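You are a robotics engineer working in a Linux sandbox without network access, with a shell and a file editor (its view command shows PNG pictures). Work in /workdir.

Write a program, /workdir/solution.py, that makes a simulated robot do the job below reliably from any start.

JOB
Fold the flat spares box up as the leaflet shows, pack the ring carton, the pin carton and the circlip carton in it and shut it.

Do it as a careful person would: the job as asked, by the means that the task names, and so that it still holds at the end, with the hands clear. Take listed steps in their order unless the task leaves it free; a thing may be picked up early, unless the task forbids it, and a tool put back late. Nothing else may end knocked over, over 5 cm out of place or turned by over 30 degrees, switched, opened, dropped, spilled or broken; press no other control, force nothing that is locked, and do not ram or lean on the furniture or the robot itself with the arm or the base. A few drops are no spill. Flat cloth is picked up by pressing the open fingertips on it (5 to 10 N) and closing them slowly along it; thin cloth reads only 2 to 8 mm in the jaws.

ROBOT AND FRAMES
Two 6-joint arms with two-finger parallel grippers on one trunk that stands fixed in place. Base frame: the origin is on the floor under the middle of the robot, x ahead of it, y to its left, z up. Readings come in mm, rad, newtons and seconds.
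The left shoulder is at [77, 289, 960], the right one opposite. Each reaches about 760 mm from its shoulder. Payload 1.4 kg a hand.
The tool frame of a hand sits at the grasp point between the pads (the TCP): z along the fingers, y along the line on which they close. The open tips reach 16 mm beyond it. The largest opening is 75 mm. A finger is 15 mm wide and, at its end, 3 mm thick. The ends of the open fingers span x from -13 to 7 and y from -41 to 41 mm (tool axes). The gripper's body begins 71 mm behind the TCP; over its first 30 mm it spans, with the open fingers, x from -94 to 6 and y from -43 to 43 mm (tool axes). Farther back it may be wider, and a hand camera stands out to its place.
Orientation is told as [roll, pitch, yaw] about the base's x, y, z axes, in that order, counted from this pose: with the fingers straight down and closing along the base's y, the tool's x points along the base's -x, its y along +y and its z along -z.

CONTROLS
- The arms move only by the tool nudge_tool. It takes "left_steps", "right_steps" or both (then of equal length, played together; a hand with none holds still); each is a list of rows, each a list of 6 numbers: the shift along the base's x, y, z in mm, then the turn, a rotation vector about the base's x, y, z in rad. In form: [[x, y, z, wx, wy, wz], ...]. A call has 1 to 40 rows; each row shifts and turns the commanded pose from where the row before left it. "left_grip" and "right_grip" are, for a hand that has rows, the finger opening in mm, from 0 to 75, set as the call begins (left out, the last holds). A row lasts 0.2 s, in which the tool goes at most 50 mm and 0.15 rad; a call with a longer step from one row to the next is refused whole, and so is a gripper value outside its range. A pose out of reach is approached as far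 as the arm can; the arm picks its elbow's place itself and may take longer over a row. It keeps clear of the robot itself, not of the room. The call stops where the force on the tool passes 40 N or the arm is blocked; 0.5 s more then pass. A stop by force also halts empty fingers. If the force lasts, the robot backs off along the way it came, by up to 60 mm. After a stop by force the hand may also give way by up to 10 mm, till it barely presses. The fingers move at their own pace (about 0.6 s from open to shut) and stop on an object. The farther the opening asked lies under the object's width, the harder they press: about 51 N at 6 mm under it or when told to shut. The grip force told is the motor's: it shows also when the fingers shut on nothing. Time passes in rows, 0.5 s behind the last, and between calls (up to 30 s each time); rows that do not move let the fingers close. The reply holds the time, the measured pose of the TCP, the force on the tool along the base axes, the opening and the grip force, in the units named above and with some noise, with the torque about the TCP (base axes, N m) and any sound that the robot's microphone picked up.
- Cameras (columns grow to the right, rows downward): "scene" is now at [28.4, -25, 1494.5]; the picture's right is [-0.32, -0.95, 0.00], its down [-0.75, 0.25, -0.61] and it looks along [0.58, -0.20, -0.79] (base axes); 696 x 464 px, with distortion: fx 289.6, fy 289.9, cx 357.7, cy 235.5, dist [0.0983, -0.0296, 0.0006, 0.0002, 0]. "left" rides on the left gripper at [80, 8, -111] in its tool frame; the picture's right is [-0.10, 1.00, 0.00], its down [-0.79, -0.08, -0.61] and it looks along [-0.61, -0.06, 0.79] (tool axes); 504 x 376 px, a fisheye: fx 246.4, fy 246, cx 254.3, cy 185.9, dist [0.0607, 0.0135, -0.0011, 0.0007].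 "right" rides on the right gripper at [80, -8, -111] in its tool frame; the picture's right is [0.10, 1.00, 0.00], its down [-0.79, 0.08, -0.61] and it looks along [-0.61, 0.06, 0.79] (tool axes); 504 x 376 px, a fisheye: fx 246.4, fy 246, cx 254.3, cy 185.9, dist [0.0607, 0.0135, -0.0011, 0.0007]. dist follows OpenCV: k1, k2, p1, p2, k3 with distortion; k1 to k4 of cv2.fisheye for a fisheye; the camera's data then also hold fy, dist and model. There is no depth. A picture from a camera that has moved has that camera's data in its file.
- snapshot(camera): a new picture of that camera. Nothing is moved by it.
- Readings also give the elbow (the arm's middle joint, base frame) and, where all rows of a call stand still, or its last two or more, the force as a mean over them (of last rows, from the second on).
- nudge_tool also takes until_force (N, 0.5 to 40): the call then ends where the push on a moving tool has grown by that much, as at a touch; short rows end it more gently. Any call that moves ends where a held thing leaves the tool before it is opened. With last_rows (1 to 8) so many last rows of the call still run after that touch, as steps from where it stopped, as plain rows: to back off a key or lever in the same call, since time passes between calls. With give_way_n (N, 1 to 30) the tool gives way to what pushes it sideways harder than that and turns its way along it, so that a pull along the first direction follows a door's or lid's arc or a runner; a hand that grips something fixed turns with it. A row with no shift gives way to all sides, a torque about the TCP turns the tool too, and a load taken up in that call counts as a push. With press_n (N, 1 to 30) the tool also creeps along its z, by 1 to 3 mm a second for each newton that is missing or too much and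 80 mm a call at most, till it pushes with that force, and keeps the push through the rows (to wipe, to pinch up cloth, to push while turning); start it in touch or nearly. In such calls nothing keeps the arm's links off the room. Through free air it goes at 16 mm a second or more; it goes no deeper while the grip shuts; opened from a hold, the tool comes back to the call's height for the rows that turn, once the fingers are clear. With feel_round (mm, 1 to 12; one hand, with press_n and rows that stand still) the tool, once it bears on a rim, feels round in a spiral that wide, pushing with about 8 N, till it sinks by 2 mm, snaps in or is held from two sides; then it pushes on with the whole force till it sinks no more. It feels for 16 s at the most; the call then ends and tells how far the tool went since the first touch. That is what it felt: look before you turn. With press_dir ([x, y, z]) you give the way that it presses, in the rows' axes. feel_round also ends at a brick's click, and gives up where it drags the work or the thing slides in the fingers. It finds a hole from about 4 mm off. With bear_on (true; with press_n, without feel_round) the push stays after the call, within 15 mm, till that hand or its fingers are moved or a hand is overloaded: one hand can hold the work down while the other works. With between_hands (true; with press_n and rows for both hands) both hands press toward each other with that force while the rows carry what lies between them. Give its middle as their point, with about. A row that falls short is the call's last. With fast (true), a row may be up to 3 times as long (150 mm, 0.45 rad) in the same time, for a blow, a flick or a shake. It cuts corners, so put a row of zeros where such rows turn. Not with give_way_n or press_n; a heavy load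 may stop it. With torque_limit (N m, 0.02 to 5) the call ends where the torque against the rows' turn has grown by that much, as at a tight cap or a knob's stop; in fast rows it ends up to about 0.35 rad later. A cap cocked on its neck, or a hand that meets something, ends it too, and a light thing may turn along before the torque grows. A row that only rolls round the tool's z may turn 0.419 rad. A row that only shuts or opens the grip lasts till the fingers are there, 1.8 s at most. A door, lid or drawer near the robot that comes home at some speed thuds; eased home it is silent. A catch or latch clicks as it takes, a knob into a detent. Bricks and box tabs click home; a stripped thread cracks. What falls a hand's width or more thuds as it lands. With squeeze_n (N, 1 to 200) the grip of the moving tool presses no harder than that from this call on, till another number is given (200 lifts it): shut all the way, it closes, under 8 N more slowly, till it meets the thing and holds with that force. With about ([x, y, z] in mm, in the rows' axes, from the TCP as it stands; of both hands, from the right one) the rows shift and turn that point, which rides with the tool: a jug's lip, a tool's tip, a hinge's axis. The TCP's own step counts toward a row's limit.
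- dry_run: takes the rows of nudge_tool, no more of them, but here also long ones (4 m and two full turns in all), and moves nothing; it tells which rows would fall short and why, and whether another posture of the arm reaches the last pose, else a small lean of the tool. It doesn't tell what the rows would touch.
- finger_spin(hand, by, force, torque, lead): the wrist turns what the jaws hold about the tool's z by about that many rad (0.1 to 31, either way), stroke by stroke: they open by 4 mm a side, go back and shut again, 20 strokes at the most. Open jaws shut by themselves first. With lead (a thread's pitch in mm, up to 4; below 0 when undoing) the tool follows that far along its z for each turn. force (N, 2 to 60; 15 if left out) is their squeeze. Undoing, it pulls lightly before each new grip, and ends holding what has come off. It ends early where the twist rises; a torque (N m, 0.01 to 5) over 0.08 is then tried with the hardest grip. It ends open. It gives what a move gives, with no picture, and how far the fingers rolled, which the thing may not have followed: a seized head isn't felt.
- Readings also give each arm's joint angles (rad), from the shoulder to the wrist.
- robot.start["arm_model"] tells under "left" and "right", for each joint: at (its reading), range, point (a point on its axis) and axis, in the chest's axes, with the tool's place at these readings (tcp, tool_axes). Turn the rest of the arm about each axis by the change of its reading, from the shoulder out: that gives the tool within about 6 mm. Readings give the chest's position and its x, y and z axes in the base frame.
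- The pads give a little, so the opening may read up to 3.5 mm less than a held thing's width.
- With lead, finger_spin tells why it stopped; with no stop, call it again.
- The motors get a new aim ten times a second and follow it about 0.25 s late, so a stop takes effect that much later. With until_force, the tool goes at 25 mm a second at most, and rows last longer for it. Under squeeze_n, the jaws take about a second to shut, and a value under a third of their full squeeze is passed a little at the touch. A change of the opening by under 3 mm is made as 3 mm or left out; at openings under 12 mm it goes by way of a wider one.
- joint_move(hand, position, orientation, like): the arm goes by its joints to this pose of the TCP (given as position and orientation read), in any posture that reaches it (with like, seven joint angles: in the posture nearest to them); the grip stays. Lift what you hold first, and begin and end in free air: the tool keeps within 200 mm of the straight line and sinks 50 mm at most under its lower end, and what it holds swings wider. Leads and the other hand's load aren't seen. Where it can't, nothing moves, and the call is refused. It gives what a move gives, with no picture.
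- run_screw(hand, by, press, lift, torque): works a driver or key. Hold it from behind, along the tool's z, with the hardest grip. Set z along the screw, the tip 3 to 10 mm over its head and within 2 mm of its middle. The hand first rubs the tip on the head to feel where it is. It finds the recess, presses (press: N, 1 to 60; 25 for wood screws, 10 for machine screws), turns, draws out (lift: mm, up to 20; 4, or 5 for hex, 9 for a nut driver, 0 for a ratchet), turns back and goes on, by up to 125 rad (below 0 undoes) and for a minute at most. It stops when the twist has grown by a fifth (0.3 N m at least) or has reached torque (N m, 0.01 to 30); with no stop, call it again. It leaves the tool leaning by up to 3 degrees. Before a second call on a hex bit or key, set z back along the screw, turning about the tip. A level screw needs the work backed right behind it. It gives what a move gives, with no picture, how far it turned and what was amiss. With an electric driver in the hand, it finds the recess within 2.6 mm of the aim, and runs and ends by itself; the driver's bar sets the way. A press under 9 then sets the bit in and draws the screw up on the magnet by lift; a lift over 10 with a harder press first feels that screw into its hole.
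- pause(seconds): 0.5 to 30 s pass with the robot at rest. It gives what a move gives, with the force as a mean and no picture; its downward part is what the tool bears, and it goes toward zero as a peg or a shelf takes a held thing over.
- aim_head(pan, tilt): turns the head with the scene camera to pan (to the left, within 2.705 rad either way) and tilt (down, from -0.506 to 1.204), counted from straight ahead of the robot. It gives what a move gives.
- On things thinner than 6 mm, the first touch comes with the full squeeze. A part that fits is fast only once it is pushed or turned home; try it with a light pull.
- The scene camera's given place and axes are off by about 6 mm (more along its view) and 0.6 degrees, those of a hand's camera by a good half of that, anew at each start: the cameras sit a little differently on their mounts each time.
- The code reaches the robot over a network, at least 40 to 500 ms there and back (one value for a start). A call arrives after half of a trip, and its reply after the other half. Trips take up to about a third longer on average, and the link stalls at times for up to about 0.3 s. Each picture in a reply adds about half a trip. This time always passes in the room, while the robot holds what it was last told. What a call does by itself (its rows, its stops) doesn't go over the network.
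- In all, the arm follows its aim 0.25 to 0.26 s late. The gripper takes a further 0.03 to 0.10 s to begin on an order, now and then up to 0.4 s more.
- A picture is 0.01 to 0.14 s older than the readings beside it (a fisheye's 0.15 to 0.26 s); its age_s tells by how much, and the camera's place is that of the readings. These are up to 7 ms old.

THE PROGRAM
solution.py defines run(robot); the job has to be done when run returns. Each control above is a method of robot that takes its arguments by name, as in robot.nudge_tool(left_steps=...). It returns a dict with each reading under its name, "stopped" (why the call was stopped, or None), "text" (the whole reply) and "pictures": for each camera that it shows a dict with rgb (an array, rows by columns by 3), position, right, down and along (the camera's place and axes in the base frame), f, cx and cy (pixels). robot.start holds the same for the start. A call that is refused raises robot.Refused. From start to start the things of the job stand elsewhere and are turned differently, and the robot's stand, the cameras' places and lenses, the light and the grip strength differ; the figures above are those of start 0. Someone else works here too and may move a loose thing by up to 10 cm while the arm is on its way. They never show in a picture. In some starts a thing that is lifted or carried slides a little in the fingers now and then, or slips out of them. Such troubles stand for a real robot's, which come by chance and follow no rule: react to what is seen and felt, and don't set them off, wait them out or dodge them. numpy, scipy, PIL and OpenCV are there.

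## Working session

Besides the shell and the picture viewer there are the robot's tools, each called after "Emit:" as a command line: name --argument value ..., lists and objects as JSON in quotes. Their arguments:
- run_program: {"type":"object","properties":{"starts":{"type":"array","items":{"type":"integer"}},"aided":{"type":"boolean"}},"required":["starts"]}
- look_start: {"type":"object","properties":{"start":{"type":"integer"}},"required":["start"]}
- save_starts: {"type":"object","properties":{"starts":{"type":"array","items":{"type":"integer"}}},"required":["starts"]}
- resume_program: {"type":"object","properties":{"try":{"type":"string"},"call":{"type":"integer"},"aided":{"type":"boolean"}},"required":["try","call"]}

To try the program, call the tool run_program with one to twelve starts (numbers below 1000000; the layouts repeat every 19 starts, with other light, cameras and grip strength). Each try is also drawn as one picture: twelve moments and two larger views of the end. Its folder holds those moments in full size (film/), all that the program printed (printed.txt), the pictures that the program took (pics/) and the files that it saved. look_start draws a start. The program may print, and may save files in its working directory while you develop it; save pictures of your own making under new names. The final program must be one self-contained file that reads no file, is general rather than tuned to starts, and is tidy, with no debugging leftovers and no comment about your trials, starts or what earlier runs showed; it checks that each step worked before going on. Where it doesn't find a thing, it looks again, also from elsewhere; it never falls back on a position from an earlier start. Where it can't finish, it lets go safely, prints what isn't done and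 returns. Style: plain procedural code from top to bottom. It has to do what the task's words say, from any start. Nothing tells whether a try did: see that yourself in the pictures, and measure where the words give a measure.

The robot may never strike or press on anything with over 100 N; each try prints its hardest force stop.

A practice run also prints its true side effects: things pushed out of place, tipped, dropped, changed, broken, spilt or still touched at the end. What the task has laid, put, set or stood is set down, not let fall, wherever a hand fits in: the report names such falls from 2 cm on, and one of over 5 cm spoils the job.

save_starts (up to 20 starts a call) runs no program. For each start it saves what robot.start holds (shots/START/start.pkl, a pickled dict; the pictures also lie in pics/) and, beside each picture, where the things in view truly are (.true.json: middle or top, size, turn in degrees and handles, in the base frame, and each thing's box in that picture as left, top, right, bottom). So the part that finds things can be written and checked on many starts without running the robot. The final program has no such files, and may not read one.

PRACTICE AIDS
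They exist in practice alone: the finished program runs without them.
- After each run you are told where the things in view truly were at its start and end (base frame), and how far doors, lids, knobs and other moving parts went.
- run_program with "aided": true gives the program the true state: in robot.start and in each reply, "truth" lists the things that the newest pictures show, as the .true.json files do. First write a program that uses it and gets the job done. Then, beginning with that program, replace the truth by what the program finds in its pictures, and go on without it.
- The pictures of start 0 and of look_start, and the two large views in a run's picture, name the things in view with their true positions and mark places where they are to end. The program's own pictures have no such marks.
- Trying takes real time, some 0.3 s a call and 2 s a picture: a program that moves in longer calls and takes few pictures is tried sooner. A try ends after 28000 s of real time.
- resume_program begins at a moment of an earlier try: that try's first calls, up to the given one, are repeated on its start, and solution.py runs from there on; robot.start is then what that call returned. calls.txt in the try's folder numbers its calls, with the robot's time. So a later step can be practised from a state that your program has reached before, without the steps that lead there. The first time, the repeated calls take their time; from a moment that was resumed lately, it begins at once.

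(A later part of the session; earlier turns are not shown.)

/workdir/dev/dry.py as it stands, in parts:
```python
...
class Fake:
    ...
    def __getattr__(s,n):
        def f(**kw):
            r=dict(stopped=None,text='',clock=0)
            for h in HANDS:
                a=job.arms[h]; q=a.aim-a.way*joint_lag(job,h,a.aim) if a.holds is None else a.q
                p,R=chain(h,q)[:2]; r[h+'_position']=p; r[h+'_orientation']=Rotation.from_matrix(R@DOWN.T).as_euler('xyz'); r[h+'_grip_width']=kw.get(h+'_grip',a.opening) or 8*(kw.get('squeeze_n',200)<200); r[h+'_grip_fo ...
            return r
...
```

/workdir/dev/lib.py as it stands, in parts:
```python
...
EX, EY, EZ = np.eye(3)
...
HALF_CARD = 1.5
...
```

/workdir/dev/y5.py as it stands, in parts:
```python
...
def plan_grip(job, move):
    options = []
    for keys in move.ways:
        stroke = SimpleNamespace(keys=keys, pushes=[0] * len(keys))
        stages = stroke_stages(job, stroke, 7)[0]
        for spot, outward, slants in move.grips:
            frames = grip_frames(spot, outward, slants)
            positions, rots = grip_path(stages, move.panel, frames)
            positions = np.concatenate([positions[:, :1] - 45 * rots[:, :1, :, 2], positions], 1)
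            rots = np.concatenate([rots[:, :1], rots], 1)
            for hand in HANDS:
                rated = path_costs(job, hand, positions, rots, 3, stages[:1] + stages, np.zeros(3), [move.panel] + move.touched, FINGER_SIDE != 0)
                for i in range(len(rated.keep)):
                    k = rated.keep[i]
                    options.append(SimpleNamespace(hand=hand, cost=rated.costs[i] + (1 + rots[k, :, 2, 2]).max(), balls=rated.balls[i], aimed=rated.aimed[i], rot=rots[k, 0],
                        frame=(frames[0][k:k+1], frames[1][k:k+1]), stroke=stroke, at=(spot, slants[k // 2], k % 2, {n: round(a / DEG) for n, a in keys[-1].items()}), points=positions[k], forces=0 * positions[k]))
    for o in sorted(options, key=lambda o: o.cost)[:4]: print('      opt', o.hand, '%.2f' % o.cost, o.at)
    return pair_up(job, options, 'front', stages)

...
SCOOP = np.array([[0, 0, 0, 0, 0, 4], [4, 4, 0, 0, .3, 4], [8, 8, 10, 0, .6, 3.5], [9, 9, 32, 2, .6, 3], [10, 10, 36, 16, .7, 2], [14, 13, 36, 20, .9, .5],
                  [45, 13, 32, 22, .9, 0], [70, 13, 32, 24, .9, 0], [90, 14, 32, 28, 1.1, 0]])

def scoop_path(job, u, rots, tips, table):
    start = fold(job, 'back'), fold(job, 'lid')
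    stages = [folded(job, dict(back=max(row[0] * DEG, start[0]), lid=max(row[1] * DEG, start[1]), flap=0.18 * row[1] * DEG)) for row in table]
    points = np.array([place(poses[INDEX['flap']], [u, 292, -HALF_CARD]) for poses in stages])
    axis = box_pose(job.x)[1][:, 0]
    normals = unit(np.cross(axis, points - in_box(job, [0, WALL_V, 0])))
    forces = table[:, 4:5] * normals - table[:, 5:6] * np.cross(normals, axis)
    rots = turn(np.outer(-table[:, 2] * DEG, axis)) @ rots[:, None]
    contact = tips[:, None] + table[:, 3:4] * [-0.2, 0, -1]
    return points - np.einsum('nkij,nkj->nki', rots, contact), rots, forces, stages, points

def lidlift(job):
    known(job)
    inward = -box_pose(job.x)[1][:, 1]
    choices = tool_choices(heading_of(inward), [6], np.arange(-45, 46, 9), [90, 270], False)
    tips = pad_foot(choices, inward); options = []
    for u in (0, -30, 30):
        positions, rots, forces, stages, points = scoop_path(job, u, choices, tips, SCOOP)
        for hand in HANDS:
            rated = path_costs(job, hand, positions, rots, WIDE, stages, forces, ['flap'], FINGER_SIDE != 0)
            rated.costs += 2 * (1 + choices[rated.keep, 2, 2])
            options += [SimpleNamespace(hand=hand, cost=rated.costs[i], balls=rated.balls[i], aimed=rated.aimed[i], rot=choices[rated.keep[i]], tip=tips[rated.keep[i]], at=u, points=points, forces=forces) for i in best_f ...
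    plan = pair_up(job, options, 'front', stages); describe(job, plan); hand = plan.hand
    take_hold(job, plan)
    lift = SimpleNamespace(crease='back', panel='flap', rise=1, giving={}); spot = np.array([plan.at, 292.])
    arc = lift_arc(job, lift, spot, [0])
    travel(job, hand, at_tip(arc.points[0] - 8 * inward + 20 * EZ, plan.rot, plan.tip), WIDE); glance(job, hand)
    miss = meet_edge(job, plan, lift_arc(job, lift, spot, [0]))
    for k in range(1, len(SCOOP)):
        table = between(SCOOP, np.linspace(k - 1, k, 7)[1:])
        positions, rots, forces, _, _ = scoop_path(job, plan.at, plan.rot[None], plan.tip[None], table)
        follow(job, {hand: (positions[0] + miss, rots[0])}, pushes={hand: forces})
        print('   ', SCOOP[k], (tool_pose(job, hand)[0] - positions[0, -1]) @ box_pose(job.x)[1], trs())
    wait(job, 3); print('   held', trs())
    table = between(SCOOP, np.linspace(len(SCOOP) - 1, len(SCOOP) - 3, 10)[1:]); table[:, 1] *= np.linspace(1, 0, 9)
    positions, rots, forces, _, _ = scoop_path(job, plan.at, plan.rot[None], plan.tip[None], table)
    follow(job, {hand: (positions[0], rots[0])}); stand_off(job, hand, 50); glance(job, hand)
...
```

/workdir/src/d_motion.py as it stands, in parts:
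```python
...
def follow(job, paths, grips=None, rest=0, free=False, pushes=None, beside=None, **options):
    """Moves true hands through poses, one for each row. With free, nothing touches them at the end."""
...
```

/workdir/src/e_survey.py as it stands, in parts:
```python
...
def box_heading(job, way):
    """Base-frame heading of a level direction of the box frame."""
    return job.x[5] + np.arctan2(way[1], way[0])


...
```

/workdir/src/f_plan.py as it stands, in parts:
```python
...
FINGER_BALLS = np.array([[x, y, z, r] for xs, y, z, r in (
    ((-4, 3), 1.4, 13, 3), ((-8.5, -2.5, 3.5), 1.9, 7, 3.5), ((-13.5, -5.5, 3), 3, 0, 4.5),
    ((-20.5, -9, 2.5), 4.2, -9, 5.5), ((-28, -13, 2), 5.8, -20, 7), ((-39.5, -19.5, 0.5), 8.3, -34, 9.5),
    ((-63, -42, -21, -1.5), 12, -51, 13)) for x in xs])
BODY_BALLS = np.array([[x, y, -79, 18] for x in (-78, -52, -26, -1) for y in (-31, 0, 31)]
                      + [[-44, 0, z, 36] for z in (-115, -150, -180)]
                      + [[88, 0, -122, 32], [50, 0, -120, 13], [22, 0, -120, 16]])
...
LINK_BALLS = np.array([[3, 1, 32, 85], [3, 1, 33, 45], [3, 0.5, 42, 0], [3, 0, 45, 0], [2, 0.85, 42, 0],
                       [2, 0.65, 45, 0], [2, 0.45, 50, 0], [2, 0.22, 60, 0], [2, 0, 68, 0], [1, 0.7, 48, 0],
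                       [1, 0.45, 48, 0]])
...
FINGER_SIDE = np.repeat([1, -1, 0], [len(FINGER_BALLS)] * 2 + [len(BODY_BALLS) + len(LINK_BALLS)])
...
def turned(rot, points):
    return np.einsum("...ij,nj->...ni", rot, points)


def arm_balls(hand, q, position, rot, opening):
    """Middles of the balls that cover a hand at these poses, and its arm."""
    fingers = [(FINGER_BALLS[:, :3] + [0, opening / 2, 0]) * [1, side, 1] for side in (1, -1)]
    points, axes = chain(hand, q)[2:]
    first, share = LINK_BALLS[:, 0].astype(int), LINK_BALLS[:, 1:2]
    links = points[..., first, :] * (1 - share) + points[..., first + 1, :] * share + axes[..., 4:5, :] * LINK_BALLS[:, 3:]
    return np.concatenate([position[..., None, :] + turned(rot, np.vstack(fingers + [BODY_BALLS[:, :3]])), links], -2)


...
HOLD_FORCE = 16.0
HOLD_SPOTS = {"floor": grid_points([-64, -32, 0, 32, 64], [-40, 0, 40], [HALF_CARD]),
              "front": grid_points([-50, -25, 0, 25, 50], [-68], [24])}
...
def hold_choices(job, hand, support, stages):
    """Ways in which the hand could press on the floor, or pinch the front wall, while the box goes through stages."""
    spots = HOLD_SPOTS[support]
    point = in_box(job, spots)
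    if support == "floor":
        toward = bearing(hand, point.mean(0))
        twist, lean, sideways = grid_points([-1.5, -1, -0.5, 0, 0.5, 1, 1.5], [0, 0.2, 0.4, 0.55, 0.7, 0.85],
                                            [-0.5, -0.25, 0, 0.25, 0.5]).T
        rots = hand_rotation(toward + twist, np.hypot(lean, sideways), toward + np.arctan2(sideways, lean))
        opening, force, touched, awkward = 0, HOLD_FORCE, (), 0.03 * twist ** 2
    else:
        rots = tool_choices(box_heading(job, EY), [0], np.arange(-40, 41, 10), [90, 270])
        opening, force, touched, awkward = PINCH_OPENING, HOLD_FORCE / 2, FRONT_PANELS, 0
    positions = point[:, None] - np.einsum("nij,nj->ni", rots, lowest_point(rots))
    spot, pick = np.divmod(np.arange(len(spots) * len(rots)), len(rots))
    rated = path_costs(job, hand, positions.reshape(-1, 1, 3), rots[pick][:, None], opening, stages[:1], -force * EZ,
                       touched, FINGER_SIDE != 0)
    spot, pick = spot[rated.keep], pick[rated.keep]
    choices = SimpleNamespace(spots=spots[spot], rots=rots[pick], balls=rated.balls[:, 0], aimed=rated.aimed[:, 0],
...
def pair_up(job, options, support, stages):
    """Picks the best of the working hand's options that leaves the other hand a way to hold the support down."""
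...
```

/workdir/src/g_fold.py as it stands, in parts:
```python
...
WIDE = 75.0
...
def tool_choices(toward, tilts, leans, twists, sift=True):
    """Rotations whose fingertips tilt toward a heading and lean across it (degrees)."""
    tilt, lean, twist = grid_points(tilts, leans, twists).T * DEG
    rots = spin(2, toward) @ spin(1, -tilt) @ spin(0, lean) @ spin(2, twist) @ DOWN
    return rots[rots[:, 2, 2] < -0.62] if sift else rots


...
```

```bash
cd /workdir && python3 - <<'EOF'
s=open('src/f_plan.py').read()
s=s.replace('''    fingers = [(FINGER_BALLS[:, :3] + [0, opening / 2, 0]) * [1, side, 1] for side in (1, -1)]
''','''    fingers = [FINGER_BALLS[:, :3] * [1, side, 1] for side in (1, -1)]
    spread = (rot[..., 1] * np.asarray(opening)[..., None] / 2)[..., None, :] * FINGER_SIDE[:-len(LINK_BALLS), None]
''')
s=s.replace("position[..., None, :] + turned(rot, np.vstack(fingers + [BODY_BALLS[:, :3]])), links], -2)","position[..., None, :] + spread + turned(rot, np.vstack(fingers + [BODY_BALLS[:, :3]])), links], -2)")
s=s.replace('''        opening, force, touched, awkward = 0, HOLD_FORCE, (), 0.03 * twist ** 2
''','''        square = tool_choices(box_heading(job, EY), [-24, -12, 0, 12, 24], np.arange(-36, 37, 12), [90, 270])
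        rots, twist = np.concatenate([rots, square]), np.r_[twist, np.ones(len(square))]
        opening, force, touched, awkward = 0, HOLD_FORCE, (), 0.03 * twist ** 2
''').replace("[-40, 0, 40], [HALF_CARD])","[-40, -20, 0, 20, 40], [HALF_CARD])")
open('src/f_plan.py','w').write(s)
s=open('dev/y5.py').read()
s=s.replace("pair_up(job, options, 'front', stages)","pair_up(job, options, 'floor', stages)")
a=s.index("SCOOP = "); b=s.index("def scoop_path")
s=s[:a]+'''SCOOP = np.array([[0, 0, 0, 0, 0, 4, 75], [4, 4, 0, 0, .3, 4, 75], [8, 8, 10, 0, .6, 3.5, 75], [9, 9, 32, 2, .6, 3, 75], [10, 10, 36, 16, .7, 2, 75], [14, 13, 36, 20, .9, .5, 75],
                  [45, 13, 32, 22, .9, 0, 75], [47, 13, 32, 22, .9, 0, 32], [70, 13, 32, 24, .9, 0, 32], [90, 13, 32, 28, 1.1, 0, 32]])

'''+s[b:]
s=s.replace("contact = tips[:, None] + table[:, 3:4] * [-0.2, 0, -1]","contact = tips[:, None] + table[:, 3:4] * [-0.2, 0, -1] + np.sign(tips[:, None, 1:2]) * (table[:, 6:] - WIDE) / 2 * EY")
s=s.replace("positions, rots, WIDE, stages, forces, ['flap']","positions, rots, SCOOP[:, 6], stages, forces, ['flap']")
s=s.replace("follow(job, {hand: (positions[0] + miss, rots[0])}, pushes={hand: forces})","follow(job, {hand: (positions[0] + miss, rots[0])}, {hand: table[-1, 6]}, pushes={hand: forces})")
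s=s.replace("np.linspace(k - 1, k, 7)[1:])","np.linspace(k - 1, k, 7 if SCOOP[k, 6] == SCOOP[k - 1, 6] else 3)[1:])")
open('dev/y5.py','w').write(s)
s=open('dev/dry.py').read()
s=s.replace("if a.holds is None else a.q","if a.holds is None or a.holds[2]>5 else a.q")
open('dev/dry.py','w').write(s)
EOF
./build.py y5 049_start4 lidlift && python3 dev/dry.py "
def l2(job): lidlift(job); expect(job,'back',54*DEG,.01)
DEV_STEPS[1]=('lidlift',l2)
" 2>&1 | cut -c1-250 | grep 'plan\|---\|Error\|Failed\|shift\|opt'
```

```text
resume 049_start4 call 349
--- lidlift
   plan left cost 0.04 total 2.67 at -30 z [ 16. -10. -98.] x [-99.  -2. -16.] hold [ 32. -20.] [-26.  44. -86.]
--- wingm
      opt left 0.42 (array([-117.,  219.]), 0, np.int64(1), {'back': 40, 'wing-': 148})
      opt left 0.46 (array([-117.,  219.]), 10, np.int64(1), {'back': 40, 'wing-': 148})
      opt left 0.61 (array([-117.,  219.]), 20, np.int64(1), {'back': 40, 'wing-': 148})
      opt left 7.55 (array([-117.,  219.]), 30, np.int64(1), {'back': 40, 'wing-': 148})
   plan left cost 0.42 total 0.95 at (array([-117.,  219.]), 0, np.int64(1), {'back': 40, 'wing-': 148}) z [  0. -59. -81.] x [-100.    0.   -0.] hold [-32. -20.] [  0.  21. -98.]
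--- turn
   shift left 3.808270799721125e-05 -40
--- wingp
      opt left 0.43 (array([117., 219.]), -10, np.int64(1), {'back': 70, 'wing+': 148})
      opt left 0.44 (array([117., 219.]), 0, np.int64(1), {'back': 88, 'wing+': 148})
      opt left 0.90 (array([117., 219.]), 0, np.int64(1), {'back': 70, 'wing+': 148})
      opt left 4.58 (array([117., 219.]), -10, np.int64(1), {'back': 54, 'wing+': 148})
   plan left cost 0.43 total 1.44 at (array([117., 219.]), -10, np.int64(1), {'back': 70, 'wing+': 148}) z [-17. -58. -80.] x [-98.  10.  14.] hold [-32. -20.] [  0.  21. -98.]
--- flap
      opt left 0.93 (array([ 20., 272.]), 0, np.int64(1), {'back': 3, 'flap': 137})
      opt left 0.99 (array([ 20., 272.]), 15, np.int64(1), {'back': 3, 'flap': 137})
      opt left 1.43 (array([ 20., 272.]), -15, np.int64(1), {'back': 3, 'flap': 137})
      opt left 1.78 (array([-20., 272.]), 0, np.int64(1), {'back': 3, 'flap': 137})
   plan left cost 1.43 total 1.46 at (array([ 20., 272.]), -15, np.int64(1), {'back': 3, 'flap': 137}) z [-26. -57. -78.] x [-97.  15.  21.] hold [-32. -20.] [0. 0. 0.]
```

```bash
cd /workdir && ls && wc -l src/*.py dev/*.py && cat dev/y5.py
```

```text
build.py
dev
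p
pics
runs
shots
solution.py
src
start0
   287 src/a_base.py
   178 src/b_state.py
   253 src/c_vision.py
   156 src/d_motion.py
    79 src/e_survey.py
   375 src/f_plan.py
   343 src/g_fold.py
    98 src/z_dev.py
    26 dev/bodyfit.py
    14 dev/bodyfit2.py
    16 dev/calls.py
    30 dev/common.py
    41 dev/dry.py
    40 dev/errfit.py
    40 dev/exp1.py
    35 dev/exp2.py
    23 dev/exp3.py
    18 dev/fing.py
    61 dev/flatfit.py
    37 dev/geo.py
    32 dev/kin.py
    21 dev/lagfit.py
    23 dev/leads.py
   936 dev/lib.py
     9 dev/mont.py
    17 dev/offline.py
    15 dev/rect.py
    16 dev/refine.py
     9 dev/scan.py
    41 dev/sil.py
    25 dev/stiff.py
    13 dev/top.py
    32 dev/x1.py
    37 dev/x2.py
    29 dev/x3.py
    43 dev/x4.py
    16 dev/x5.py
    44 dev/x6.py
    24 dev/x7.py
     7 dev/x8.py
    33 dev/x9.py
    11 dev/y1.py
    20 dev/y2.py
     7 dev/y3.py
    55 dev/y4.py
   130 dev/y5.py
  3795 total
def grip_frames(spot, outward, slants, flips=(1, -1)):
    """Tool poses in a panel's frame whose fingertips reach to spot from outside."""
    rots = []
    for slant in slants:
        z = -spin(2, slant * DEG) @ outward
        rots += [np.column_stack([np.cross(flip * EZ, z), flip * EZ, z]) for flip in flips]
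    rots = np.array(rots)
    return np.array([*spot, 0]) - rots @ TIP, rots

def grip_path(stages, name, frames):
    poses = [stage[INDEX[name]] for stage in stages]
    return (np.stack([place(pose, frames[0]) for pose in poses], 1), np.stack([pose[1] @ frames[1] for pose in poses], 1))

def plan_grip(job, move):
    options = []
    for keys in move.ways:
        stroke = SimpleNamespace(keys=keys, pushes=[0] * len(keys))
        stages = stroke_stages(job, stroke, 7)[0]
        for spot, outward, slants in move.grips:
            frames = grip_frames(spot, outward, slants)
            positions, rots = grip_path(stages, move.panel, frames)
            positions = np.concatenate([positions[:, :1] - 45 * rots[:, :1, :, 2], positions], 1)
            rots = np.concatenate([rots[:, :1], rots], 1)
            for hand in HANDS:
                rated = path_costs(job, hand, positions, rots, 3, stages[:1] + stages, np.zeros(3), [move.panel] + move.touched, FINGER_SIDE != 0)
                for i in range(len(rated.keep)):
                    k = rated.keep[i]
                    options.append(SimpleNamespace(hand=hand, cost=rated.costs[i] + (1 + rots[k, :, 2, 2]).max(), balls=rated.balls[i], aimed=rated.aimed[i], rot=rots[k, 0],
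                        frame=(frames[0][k:k+1], frames[1][k:k+1]), stroke=stroke, at=(spot, slants[k // 2], k % 2, {n: round(a / DEG) for n, a in keys[-1].items()}), points=positions[k], forces=0 * positions[k]))
    for o in sorted(options, key=lambda o: o.cost)[:4]: print('      opt', o.hand, '%.2f' % o.cost, o.at)
    return pair_up(job, options, 'floor', stages)

def grip_turn(job, move):
    plan = plan_grip(job, move); describe(job, plan); hand = plan.hand
    take_hold(job, plan)
    for last in (0, 1):
        plan.stroke.keys[0] = {n: fold(job, n) for n in plan.stroke.keys[0]}
        positions, rots = (a[0] for a in grip_path(stroke_stages(job, plan.stroke, 30)[0], move.panel, plan.frame))
        if not last:
            travel(job, hand, (positions[0] - 45 * rots[0][:, 2], rots[0]), 45); glance(job, hand)
    slide(job, hand, (positions[0], rots[0]), 10); settle(job, hand, (positions[0], rots[0]))
    follow(job, {hand: (positions[:1], rots[:1])}, {hand: 0}, rest=5, squeeze_n=25)
    print('   grip', job.reply[hand + '_grip_width'], trs()); snap(job, hand)
    for part in np.array_split(np.arange(30), 3):
        follow(job, {hand: (positions[part], rots[part])})
        print('   ', (tool_pose(job, hand)[0] - positions[part[-1]]) @ box_pose(job.x)[1], job.reply[hand + '_grip_width'], trs())
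    wait(job, 3); snap(job, hand, 'scene'); print('   held', trs())
    back = np.arange(29, int(29 * move.back), -1)
    follow(job, {hand: (positions[back], rots[back])}); print('   back', trs())
    k = back[-1]
    follow(job, {hand: (positions[k:k+1], rots[k:k+1])}, {hand: 22}, rest=2, squeeze_n=200)
    slide(job, hand, (positions[k] - 50 * rots[k][:, 2], rots[k]), 12); glance(job, hand)

SCOOP = np.array([[0, 0, 0, 0, 0, 4, 75], [4, 4, 0, 0, .3, 4, 75], [8, 8, 10, 0, .6, 3.5, 75], [9, 9, 32, 2, .6, 3, 75], [10, 10, 36, 16, .7, 2, 75], [14, 13, 36, 20, .9, .5, 75],
                  [45, 13, 32, 22, .9, 0, 75], [47, 13, 32, 22, .9, 0, 32], [70, 13, 32, 24, .9, 0, 32], [90, 13, 32, 28, 1.1, 0, 32]])

def scoop_path(job, u, rots, tips, table):
    start = fold(job, 'back'), fold(job, 'lid')
    stages = [folded(job, dict(back=max(row[0] * DEG, start[0]), lid=max(row[1] * DEG, start[1]), flap=0.18 * row[1] * DEG)) for row in table]
    points = np.array([place(poses[INDEX['flap']], [u, 292, -HALF_CARD]) for poses in stages])
    axis = box_pose(job.x)[1][:, 0]
    normals = unit(np.cross(axis, points - in_box(job, [0, WALL_V, 0])))
    forces = table[:, 4:5] * normals - table[:, 5:6] * np.cross(normals, axis)
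    rots = turn(np.outer(-table[:, 2] * DEG, axis)) @ rots[:, None]
    contact = tips[:, None] + table[:, 3:4] * [-0.2, 0, -1] + np.sign(tips[:, None, 1:2]) * (table[:, 6:] - WIDE) / 2 * EY
    return points - np.einsum('nkij,nkj->nki', rots, contact), rots, forces, stages, points

def lidlift(job):
    known(job)
    inward = -box_pose(job.x)[1][:, 1]
    choices = tool_choices(heading_of(inward), [6], np.arange(-45, 46, 9), [90, 270], False)
    tips = pad_foot(choices, inward); options = []
    for u in (0, -30, 30):
        positions, rots, forces, stages, points = scoop_path(job, u, choices, tips, SCOOP)
        for hand in HANDS:
            rated = path_costs(job, hand, positions, rots, SCOOP[:, 6], stages, forces, ['flap'], FINGER_SIDE != 0)
            rated.costs += 2 * (1 + choices[rated.keep, 2, 2])
            options += [SimpleNamespace(hand=hand, cost=rated.costs[i], balls=rated.balls[i], aimed=rated.aimed[i], rot=choices[rated.keep[i]], tip=tips[rated.keep[i]], at=u, points=points, forces=forces) for i in best_few(rated, 5)]
    plan = pair_up(job, options, 'floor', stages); describe(job, plan); hand = plan.hand
    take_hold(job, plan)
    lift = SimpleNamespace(crease='back', panel='flap', rise=1, giving={}); spot = np.array([plan.at, 292.])
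    arc = lift_arc(job, lift, spot, [0])
    travel(job, hand, at_tip(arc.points[0] - 8 * inward + 20 * EZ, plan.rot, plan.tip), WIDE); glance(job, hand)
    miss = meet_edge(job, plan, lift_arc(job, lift, spot, [0]))
    for k in range(1, len(SCOOP)):
        table = between(SCOOP, np.linspace(k - 1, k, 7 if SCOOP[k, 6] == SCOOP[k - 1, 6] else 3)[1:])
        positions, rots, forces, _, _ = scoop_path(job, plan.at, plan.rot[None], plan.tip[None], table)
        follow(job, {hand: (positions[0] + miss, rots[0])}, {hand: table[-1, 6]}, pushes={hand: forces})
        print('   ', SCOOP[k], (tool_pose(job, hand)[0] - positions[0, -1]) @ box_pose(job.x)[1], trs())
    wait(job, 3); print('   held', trs())
    table = between(SCOOP, np.linspace(len(SCOOP) - 1, len(SCOOP) - 3, 10)[1:]); table[:, 1] *= np.linspace(1, 0, 9)
    positions, rots, forces, _, _ = scoop_path(job, plan.at, plan.rot[None], plan.tip[None], table)
    follow(job, {hand: (positions[0], rots[0])}); stand_off(job, hand, 50); glance(job, hand)
def backears(job):
    known(job)
    for s in (-1, 1):
        name = 'back ear' + TAG[s]; now = fold(job, name)
        play_stroke(job, SimpleNamespace(panel=name, keys=[{name: now}, {name: 110 * DEG}, {name: 155 * DEG}], pushes=[.4, .9, 1], spots=[np.array([s * 141, 68.3 + 42])], outward=s * EX, depth=20, by_tip=0, stride=24, thrust=0, extra=1.2, back=.2, support='floor'))
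def shift_box(job, x, y, yaw):
    for h in HANDS: park(job, h)
    options = []
    def stages(n): return [folded(job, dict(zip(('x', 'y', 'yaw'), p))) for p in np.linspace(job.x[[0, 1, 5]], [x, y, yaw], n)]
    for u in (-40, 0, 40):
        frames = grip_frames(np.array([u, -96.]), -EY, np.arange(-40, 41, 10)); frames = frames[0] + 3 * EZ, frames[1]
        positions, rots = grip_path(stages(4), 'front', frames)
        for hand in HANDS:
            rated = path_costs(job, hand, positions, rots, PINCH_OPENING, stages(4), np.zeros(3), FRONT_PANELS, FINGER_SIDE != 0)
            options += [SimpleNamespace(hand=hand, cost=rated.costs[i] + 1 + rots[k, 0, 2, 2], rot=rots[k, 0], u=u) for i, k in enumerate(rated.keep)]
    plan = min(options, key=lambda o: o.cost); hand = plan.hand; print('   shift', hand, plan.cost, plan.u)
    pinch_front(job, hand, np.array([plan.u, -68, 24.]), plan.rot)
    tool = tool_pose(job, hand); box = box_pose(job.x); held = local(box, tool[0]), box[1].T @ tool[1]
    poses = [s[0] for s in stages(16)][1:]
    follow(job, {hand: (np.array([place(p, held[0]) for p in poses]), np.array([p[1] @ held[1] for p in poses]))}, free=True)
    tool = tool_pose(job, hand); rot = tool[1] @ held[1].T; p = tool[0] - rot @ held[0]
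    job.x[[0, 1, 5]] = p[0], p[1], heading_of(rot[:, 0]); loosen(job, 4)
    through(job, hand, [tool[0] - EZ] * 4, tool[1], np.zeros(3), np.outer([0.1, 0.2, 0.35, 0.5], -HOLD_FORCE * EZ)); job.arms[hand].hold_aim = job.arms[hand].aim.copy()
    glance(job, hand)
def wing(job, s):
    name = 'wing' + TAG[s]; b, l, w = fold(job, 'back'), fold(job, 'lid'), fold(job, name)
    ways = [[{'back': b, name: w}, {'back': t * DEG, name: w + 40 * DEG}, {'back': t * DEG, name: 148 * DEG}] for t in (40, 54, 70, 88)]
    grip_turn(job, SimpleNamespace(panel=name, ways=ways, grips=[(np.array([s * 117, 219.]), EY, [-s * a for a in (0, 10, 20, 30)])], touched=['lid', '~flap'], back=.6))
def turnbox(job):
    shift_box(job, 385, 110, 25 * DEG)
def flap(job):
    b, w = fold(job, 'back'), fold(job, 'flap')
    ways = [[{'back': b, 'flap': w}, {'back': 30 * DEG, 'flap': 70 * DEG}, {'back': t * DEG, 'flap': (140 - t) * DEG}] for t in (3,)]
    grip_turn(job, SimpleNamespace(panel='flap', ways=ways, grips=[(np.array([u, 272.]), EY, [-30, -15, 0, 15, 30]) for u in (-20, 0, 20)], touched=[], back=.6))
VERBOSE = True
DEV_STEPS = [('backears', backears), ('lidlift', lidlift), ('wingm', lambda job: wing(job, -1)), ('turn', turnbox), ('wingp', lambda job: wing(job, 1)), ('flap', flap)]
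DEV.quiet = 's- s+ fe- fe+ fr rim in'.split()
```

Emit:
resume_program --try "049_start4" --call 349 --aided true

```text
start 4: the program ran to its end; ended at 799 s after 22 calls; force stops 0; side effects: kit box is still touched; picture: runs/054_start4/film.png
truly, at the start (base frame, mm): flat spares box middle [372.0, 136.0, 741.0], turned 2.0 degrees; ring carton middle [448.0, -132.0, 749.0], turned 167.0 degrees; flat spares box inside top [372.0, 137.0, 743.0], turned 2.0 degrees; pin carton middle [535.0, -189.0, 750.0], turned -83.0 degrees; circlip carton middle [525.0, -75.0, 749.0], turned -74.0 degrees; flat spares box left side middle [251.0, 132.0, 741.0], turned to 0.0 degrees (shut 90.0, open 0.0); flat spares box left front ear middle [255.0, 34.0, 741.0], turned to -0.0 degrees (shut 90.0, open 0.0); flat spares box front wall middle [375.0, 40.0, 741.0], turned to -0.0 degrees (shut 90.0, open 0.0); flat spares box wall top middle [376.0, 13.0, 741.0], turned to -0.0 degrees (shut 90.0, open 0.0); flat spares box inner wall middle [377.0, -14.0, 741.0], turned to -0.0 degrees (shut 90.0, open 0.0); flat spares box left back ear middle [248.0, 227.0, 741.0], turned to 0.0 degrees (shut 90.0, open 0.0); flat spares box back wall middle [369.0, 231.0, 741.0], turned to -0.0 degrees (shut 90.0, open 0.0); flat spares box right side middle [492.0, 140.0, 741.0], turned to 0.0 degrees (shut 90.0, open 0.0); flat spares box right front ear middle [496.0, 42.0, 741.0], turned to -0.0 degrees (shut 90.0, open 0.0); flat spares box right back ear middle [489.0, 235.0, 741.0], turned to 0.0 degrees (shut 90.0, open 0.0); flat spares box left lid wing middle [255.0, 321.0, 741.0], turned to 0.0 degrees (shut 90.0, open 0.0)
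truly, at the end (base frame, mm): flat spares box middle [371.0, 136.0, 741.0], turned 2.0 degrees; ring carton middle [448.0, -132.0, 749.0], turned 167.0 degrees; flat spares box inside top [371.0, 137.0, 743.0], turned 2.0 degrees; pin carton middle [535.0, -189.0, 750.0], turned -83.0 degrees; flat spares box inner wall middle [373.0, 71.0, 767.0], turned to 98.1 degrees (shut 90.0, open 0.0); flat spares box front wall middle [373.0, 64.0, 766.0], turned to 89.5 degrees (shut 90.0, open 0.0); flat spares box wall top middle [373.0, 67.0, 790.0], turned to 80.9 degrees (shut 90.0, open 0.0); flat spares box right side middle [468.0, 138.0, 766.0], turned to 88.7 degrees (shut 90.0, open 0.0); flat spares box right back ear middle [439.0, 206.0, 766.0], turned to 89.9 degrees (shut 90.0, open 0.0); flat spares box back wall middle [368.0, 231.0, 741.0], turned to 0.0 degrees (shut 90.0, open 0.0); flat spares box left side middle [274.0, 133.0, 766.0], turned to 88.7 degrees (shut 90.0, open 0.0); flat spares box left back ear middle [299.0, 201.0, 766.0], turned to 91.3 degrees (shut 90.0, open 0.0); flat spares box lid middle [366.0, 322.0, 742.0], turned to 0.0 degrees (shut 90.0, open 0.0); flat spares box lid flap middle [363.0, 408.0, 742.0], turned to 0.9 degrees (shut 90.0, open 0.0); flat spares box right lid wing middle [476.0, 328.0, 742.0], turned to 1.3 degrees (shut 90.0, open 0.0); flat spares box left lid wing middle [256.0, 322.0, 742.0], turned to -0.0 degrees (shut 90.0, open 0.0)
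truly, parts that move: flat spares box left side turns from 90 (shut) to 0 (open) degrees: 0 at the start, 0 to 88.7 on the way, 88.7 at the end; flat spares box left front ear turns from 90 (shut) to 0 (open) degrees: -0 at the start, -0 to 89.6 on the way, 89.6 at the end; flat spares box front wall turns from 90 (shut) to 0 (open) degrees: -0 at the start, -0 to 89.5 on the way, 89.5 at the end; flat spares box wall top turns from 90 (shut) to 0 (open) degrees: -0 at the start, -0 to 80.9 on the way, 80.9 at the end; flat spares box inner wall turns from 90 (shut) to 0 (open) degrees: -0 at the start, -0 to 98.1 on the way, 98.1 at the end; flat spares box left back ear turns from 90 (shut) to 0 (open) degrees: 0 at the start, 0 to 91.3 on the way, 91.3 at the end; flat spares box back wall turns from 90 (shut) to 0 (open) degrees: -0 at the start, -0 to 7.9 on the way, 0 at the end; flat spares box right side turns from 90 (shut) to 0 (open) degrees: 0 at the start, 0 to 88.7 on the way, 88.7 at the end
```

```bash
cd /workdir && ./p "" 200
```

```text
== 054_start4
--- lidlift at call 349, clock 752
   plan left cost 0.04 total 2.67 at -30 z [ 16. -10. -98.] x [-99.  -2. -16.] hold [ 32. -20.] [-26.  44. -86.]
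 355 l 0.93/125 box 378 128 741.3 y0.2 (371 135 y2) be+ 90
      down 6 [-0.3  0.4  0.5]
      slid True [-0.6  0.1 -0.8]
    [ 4.   4.   0.   0.   0.3  4.  75. ] [ 0.8  0.5 -0.4] be+ 90 bk 4 lid 4
    [ 8.   8.  10.   0.   0.6  3.5 75. ] [ 1.  -0.5 -1.3] be+ 90 bk 8 lid 8
    [ 9.   9.  32.   2.   0.6  3.  75. ] [-3.1 -6.4 -0.2] be- 91 be+ 90
    [10.  10.  36.  16.   0.7  2.  75. ] [-3.9 -7.5  3.5] be- 91 be+ 90
    [14.  13.  36.  20.   0.9  0.5 75. ] [-2.8 -5.8  3.4] be- 91 be+ 90
    [45.  13.  32.  22.   0.9  0.  75. ] [ 0.5 -3.   2.2] be- 91 be+ 90
    [47.  13.  32.  22.   0.9  0.  32. ] [ 1.2 -2.5  0.2] be- 91 be+ 90
    [70.  13.  32.  24.   0.9  0.  32. ] [ 0.2 -3.   1.3] be- 91 be+ 90
    [90.  13.  32.  28.   1.1  0.  32. ] [-1.7 -3.1  1.4] be- 91 be+ 90
   held be- 91 be+ 90
 371 l 0.83/173 box 375 128 741.2 y1.0 (371 136 y2) be- 91 be+ 90
--- wingm at call 371, clock 799
Traceback (most recent call last):
  File "solution.py", line 1925, in wing
    grip_turn(job, SimpleNamespace(panel=name, ways=ways, grips=[(np.array([s * 117, 219.]), EY, [-s * a for a in (0, 10, 20, 30)])], touched=['lid', '~flap'], back=.6))
    ~~~~~~~~~^^^^^^^^^^^^^^^^^^^^^^^^^^^^^^^^^^^^^^^^^^^^^^^^^^^^^^^^^^^^^^^^^^^^^^^^^^^^^^^^^^^^^^^^^^^^^^^^^^^^^^^^^^^^^^^^^^^^^^^^^^^^^^^^^^^^^^^^^^^^^^^^^^^^^^^^^^^^
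  File "solution.py", line 1838, in grip_turn
    plan = plan_grip(job, move); describe(job, plan); hand = plan.hand
  File "solution.py", line 1835, in plan_grip
    return pair_up(job, options, 'floor', stages)
  File "solution.py", line 1280, in pair_up
    raise Failed("the hands cannot both get at the box")
<run_path>.Failed: the hands cannot both get at the box
```

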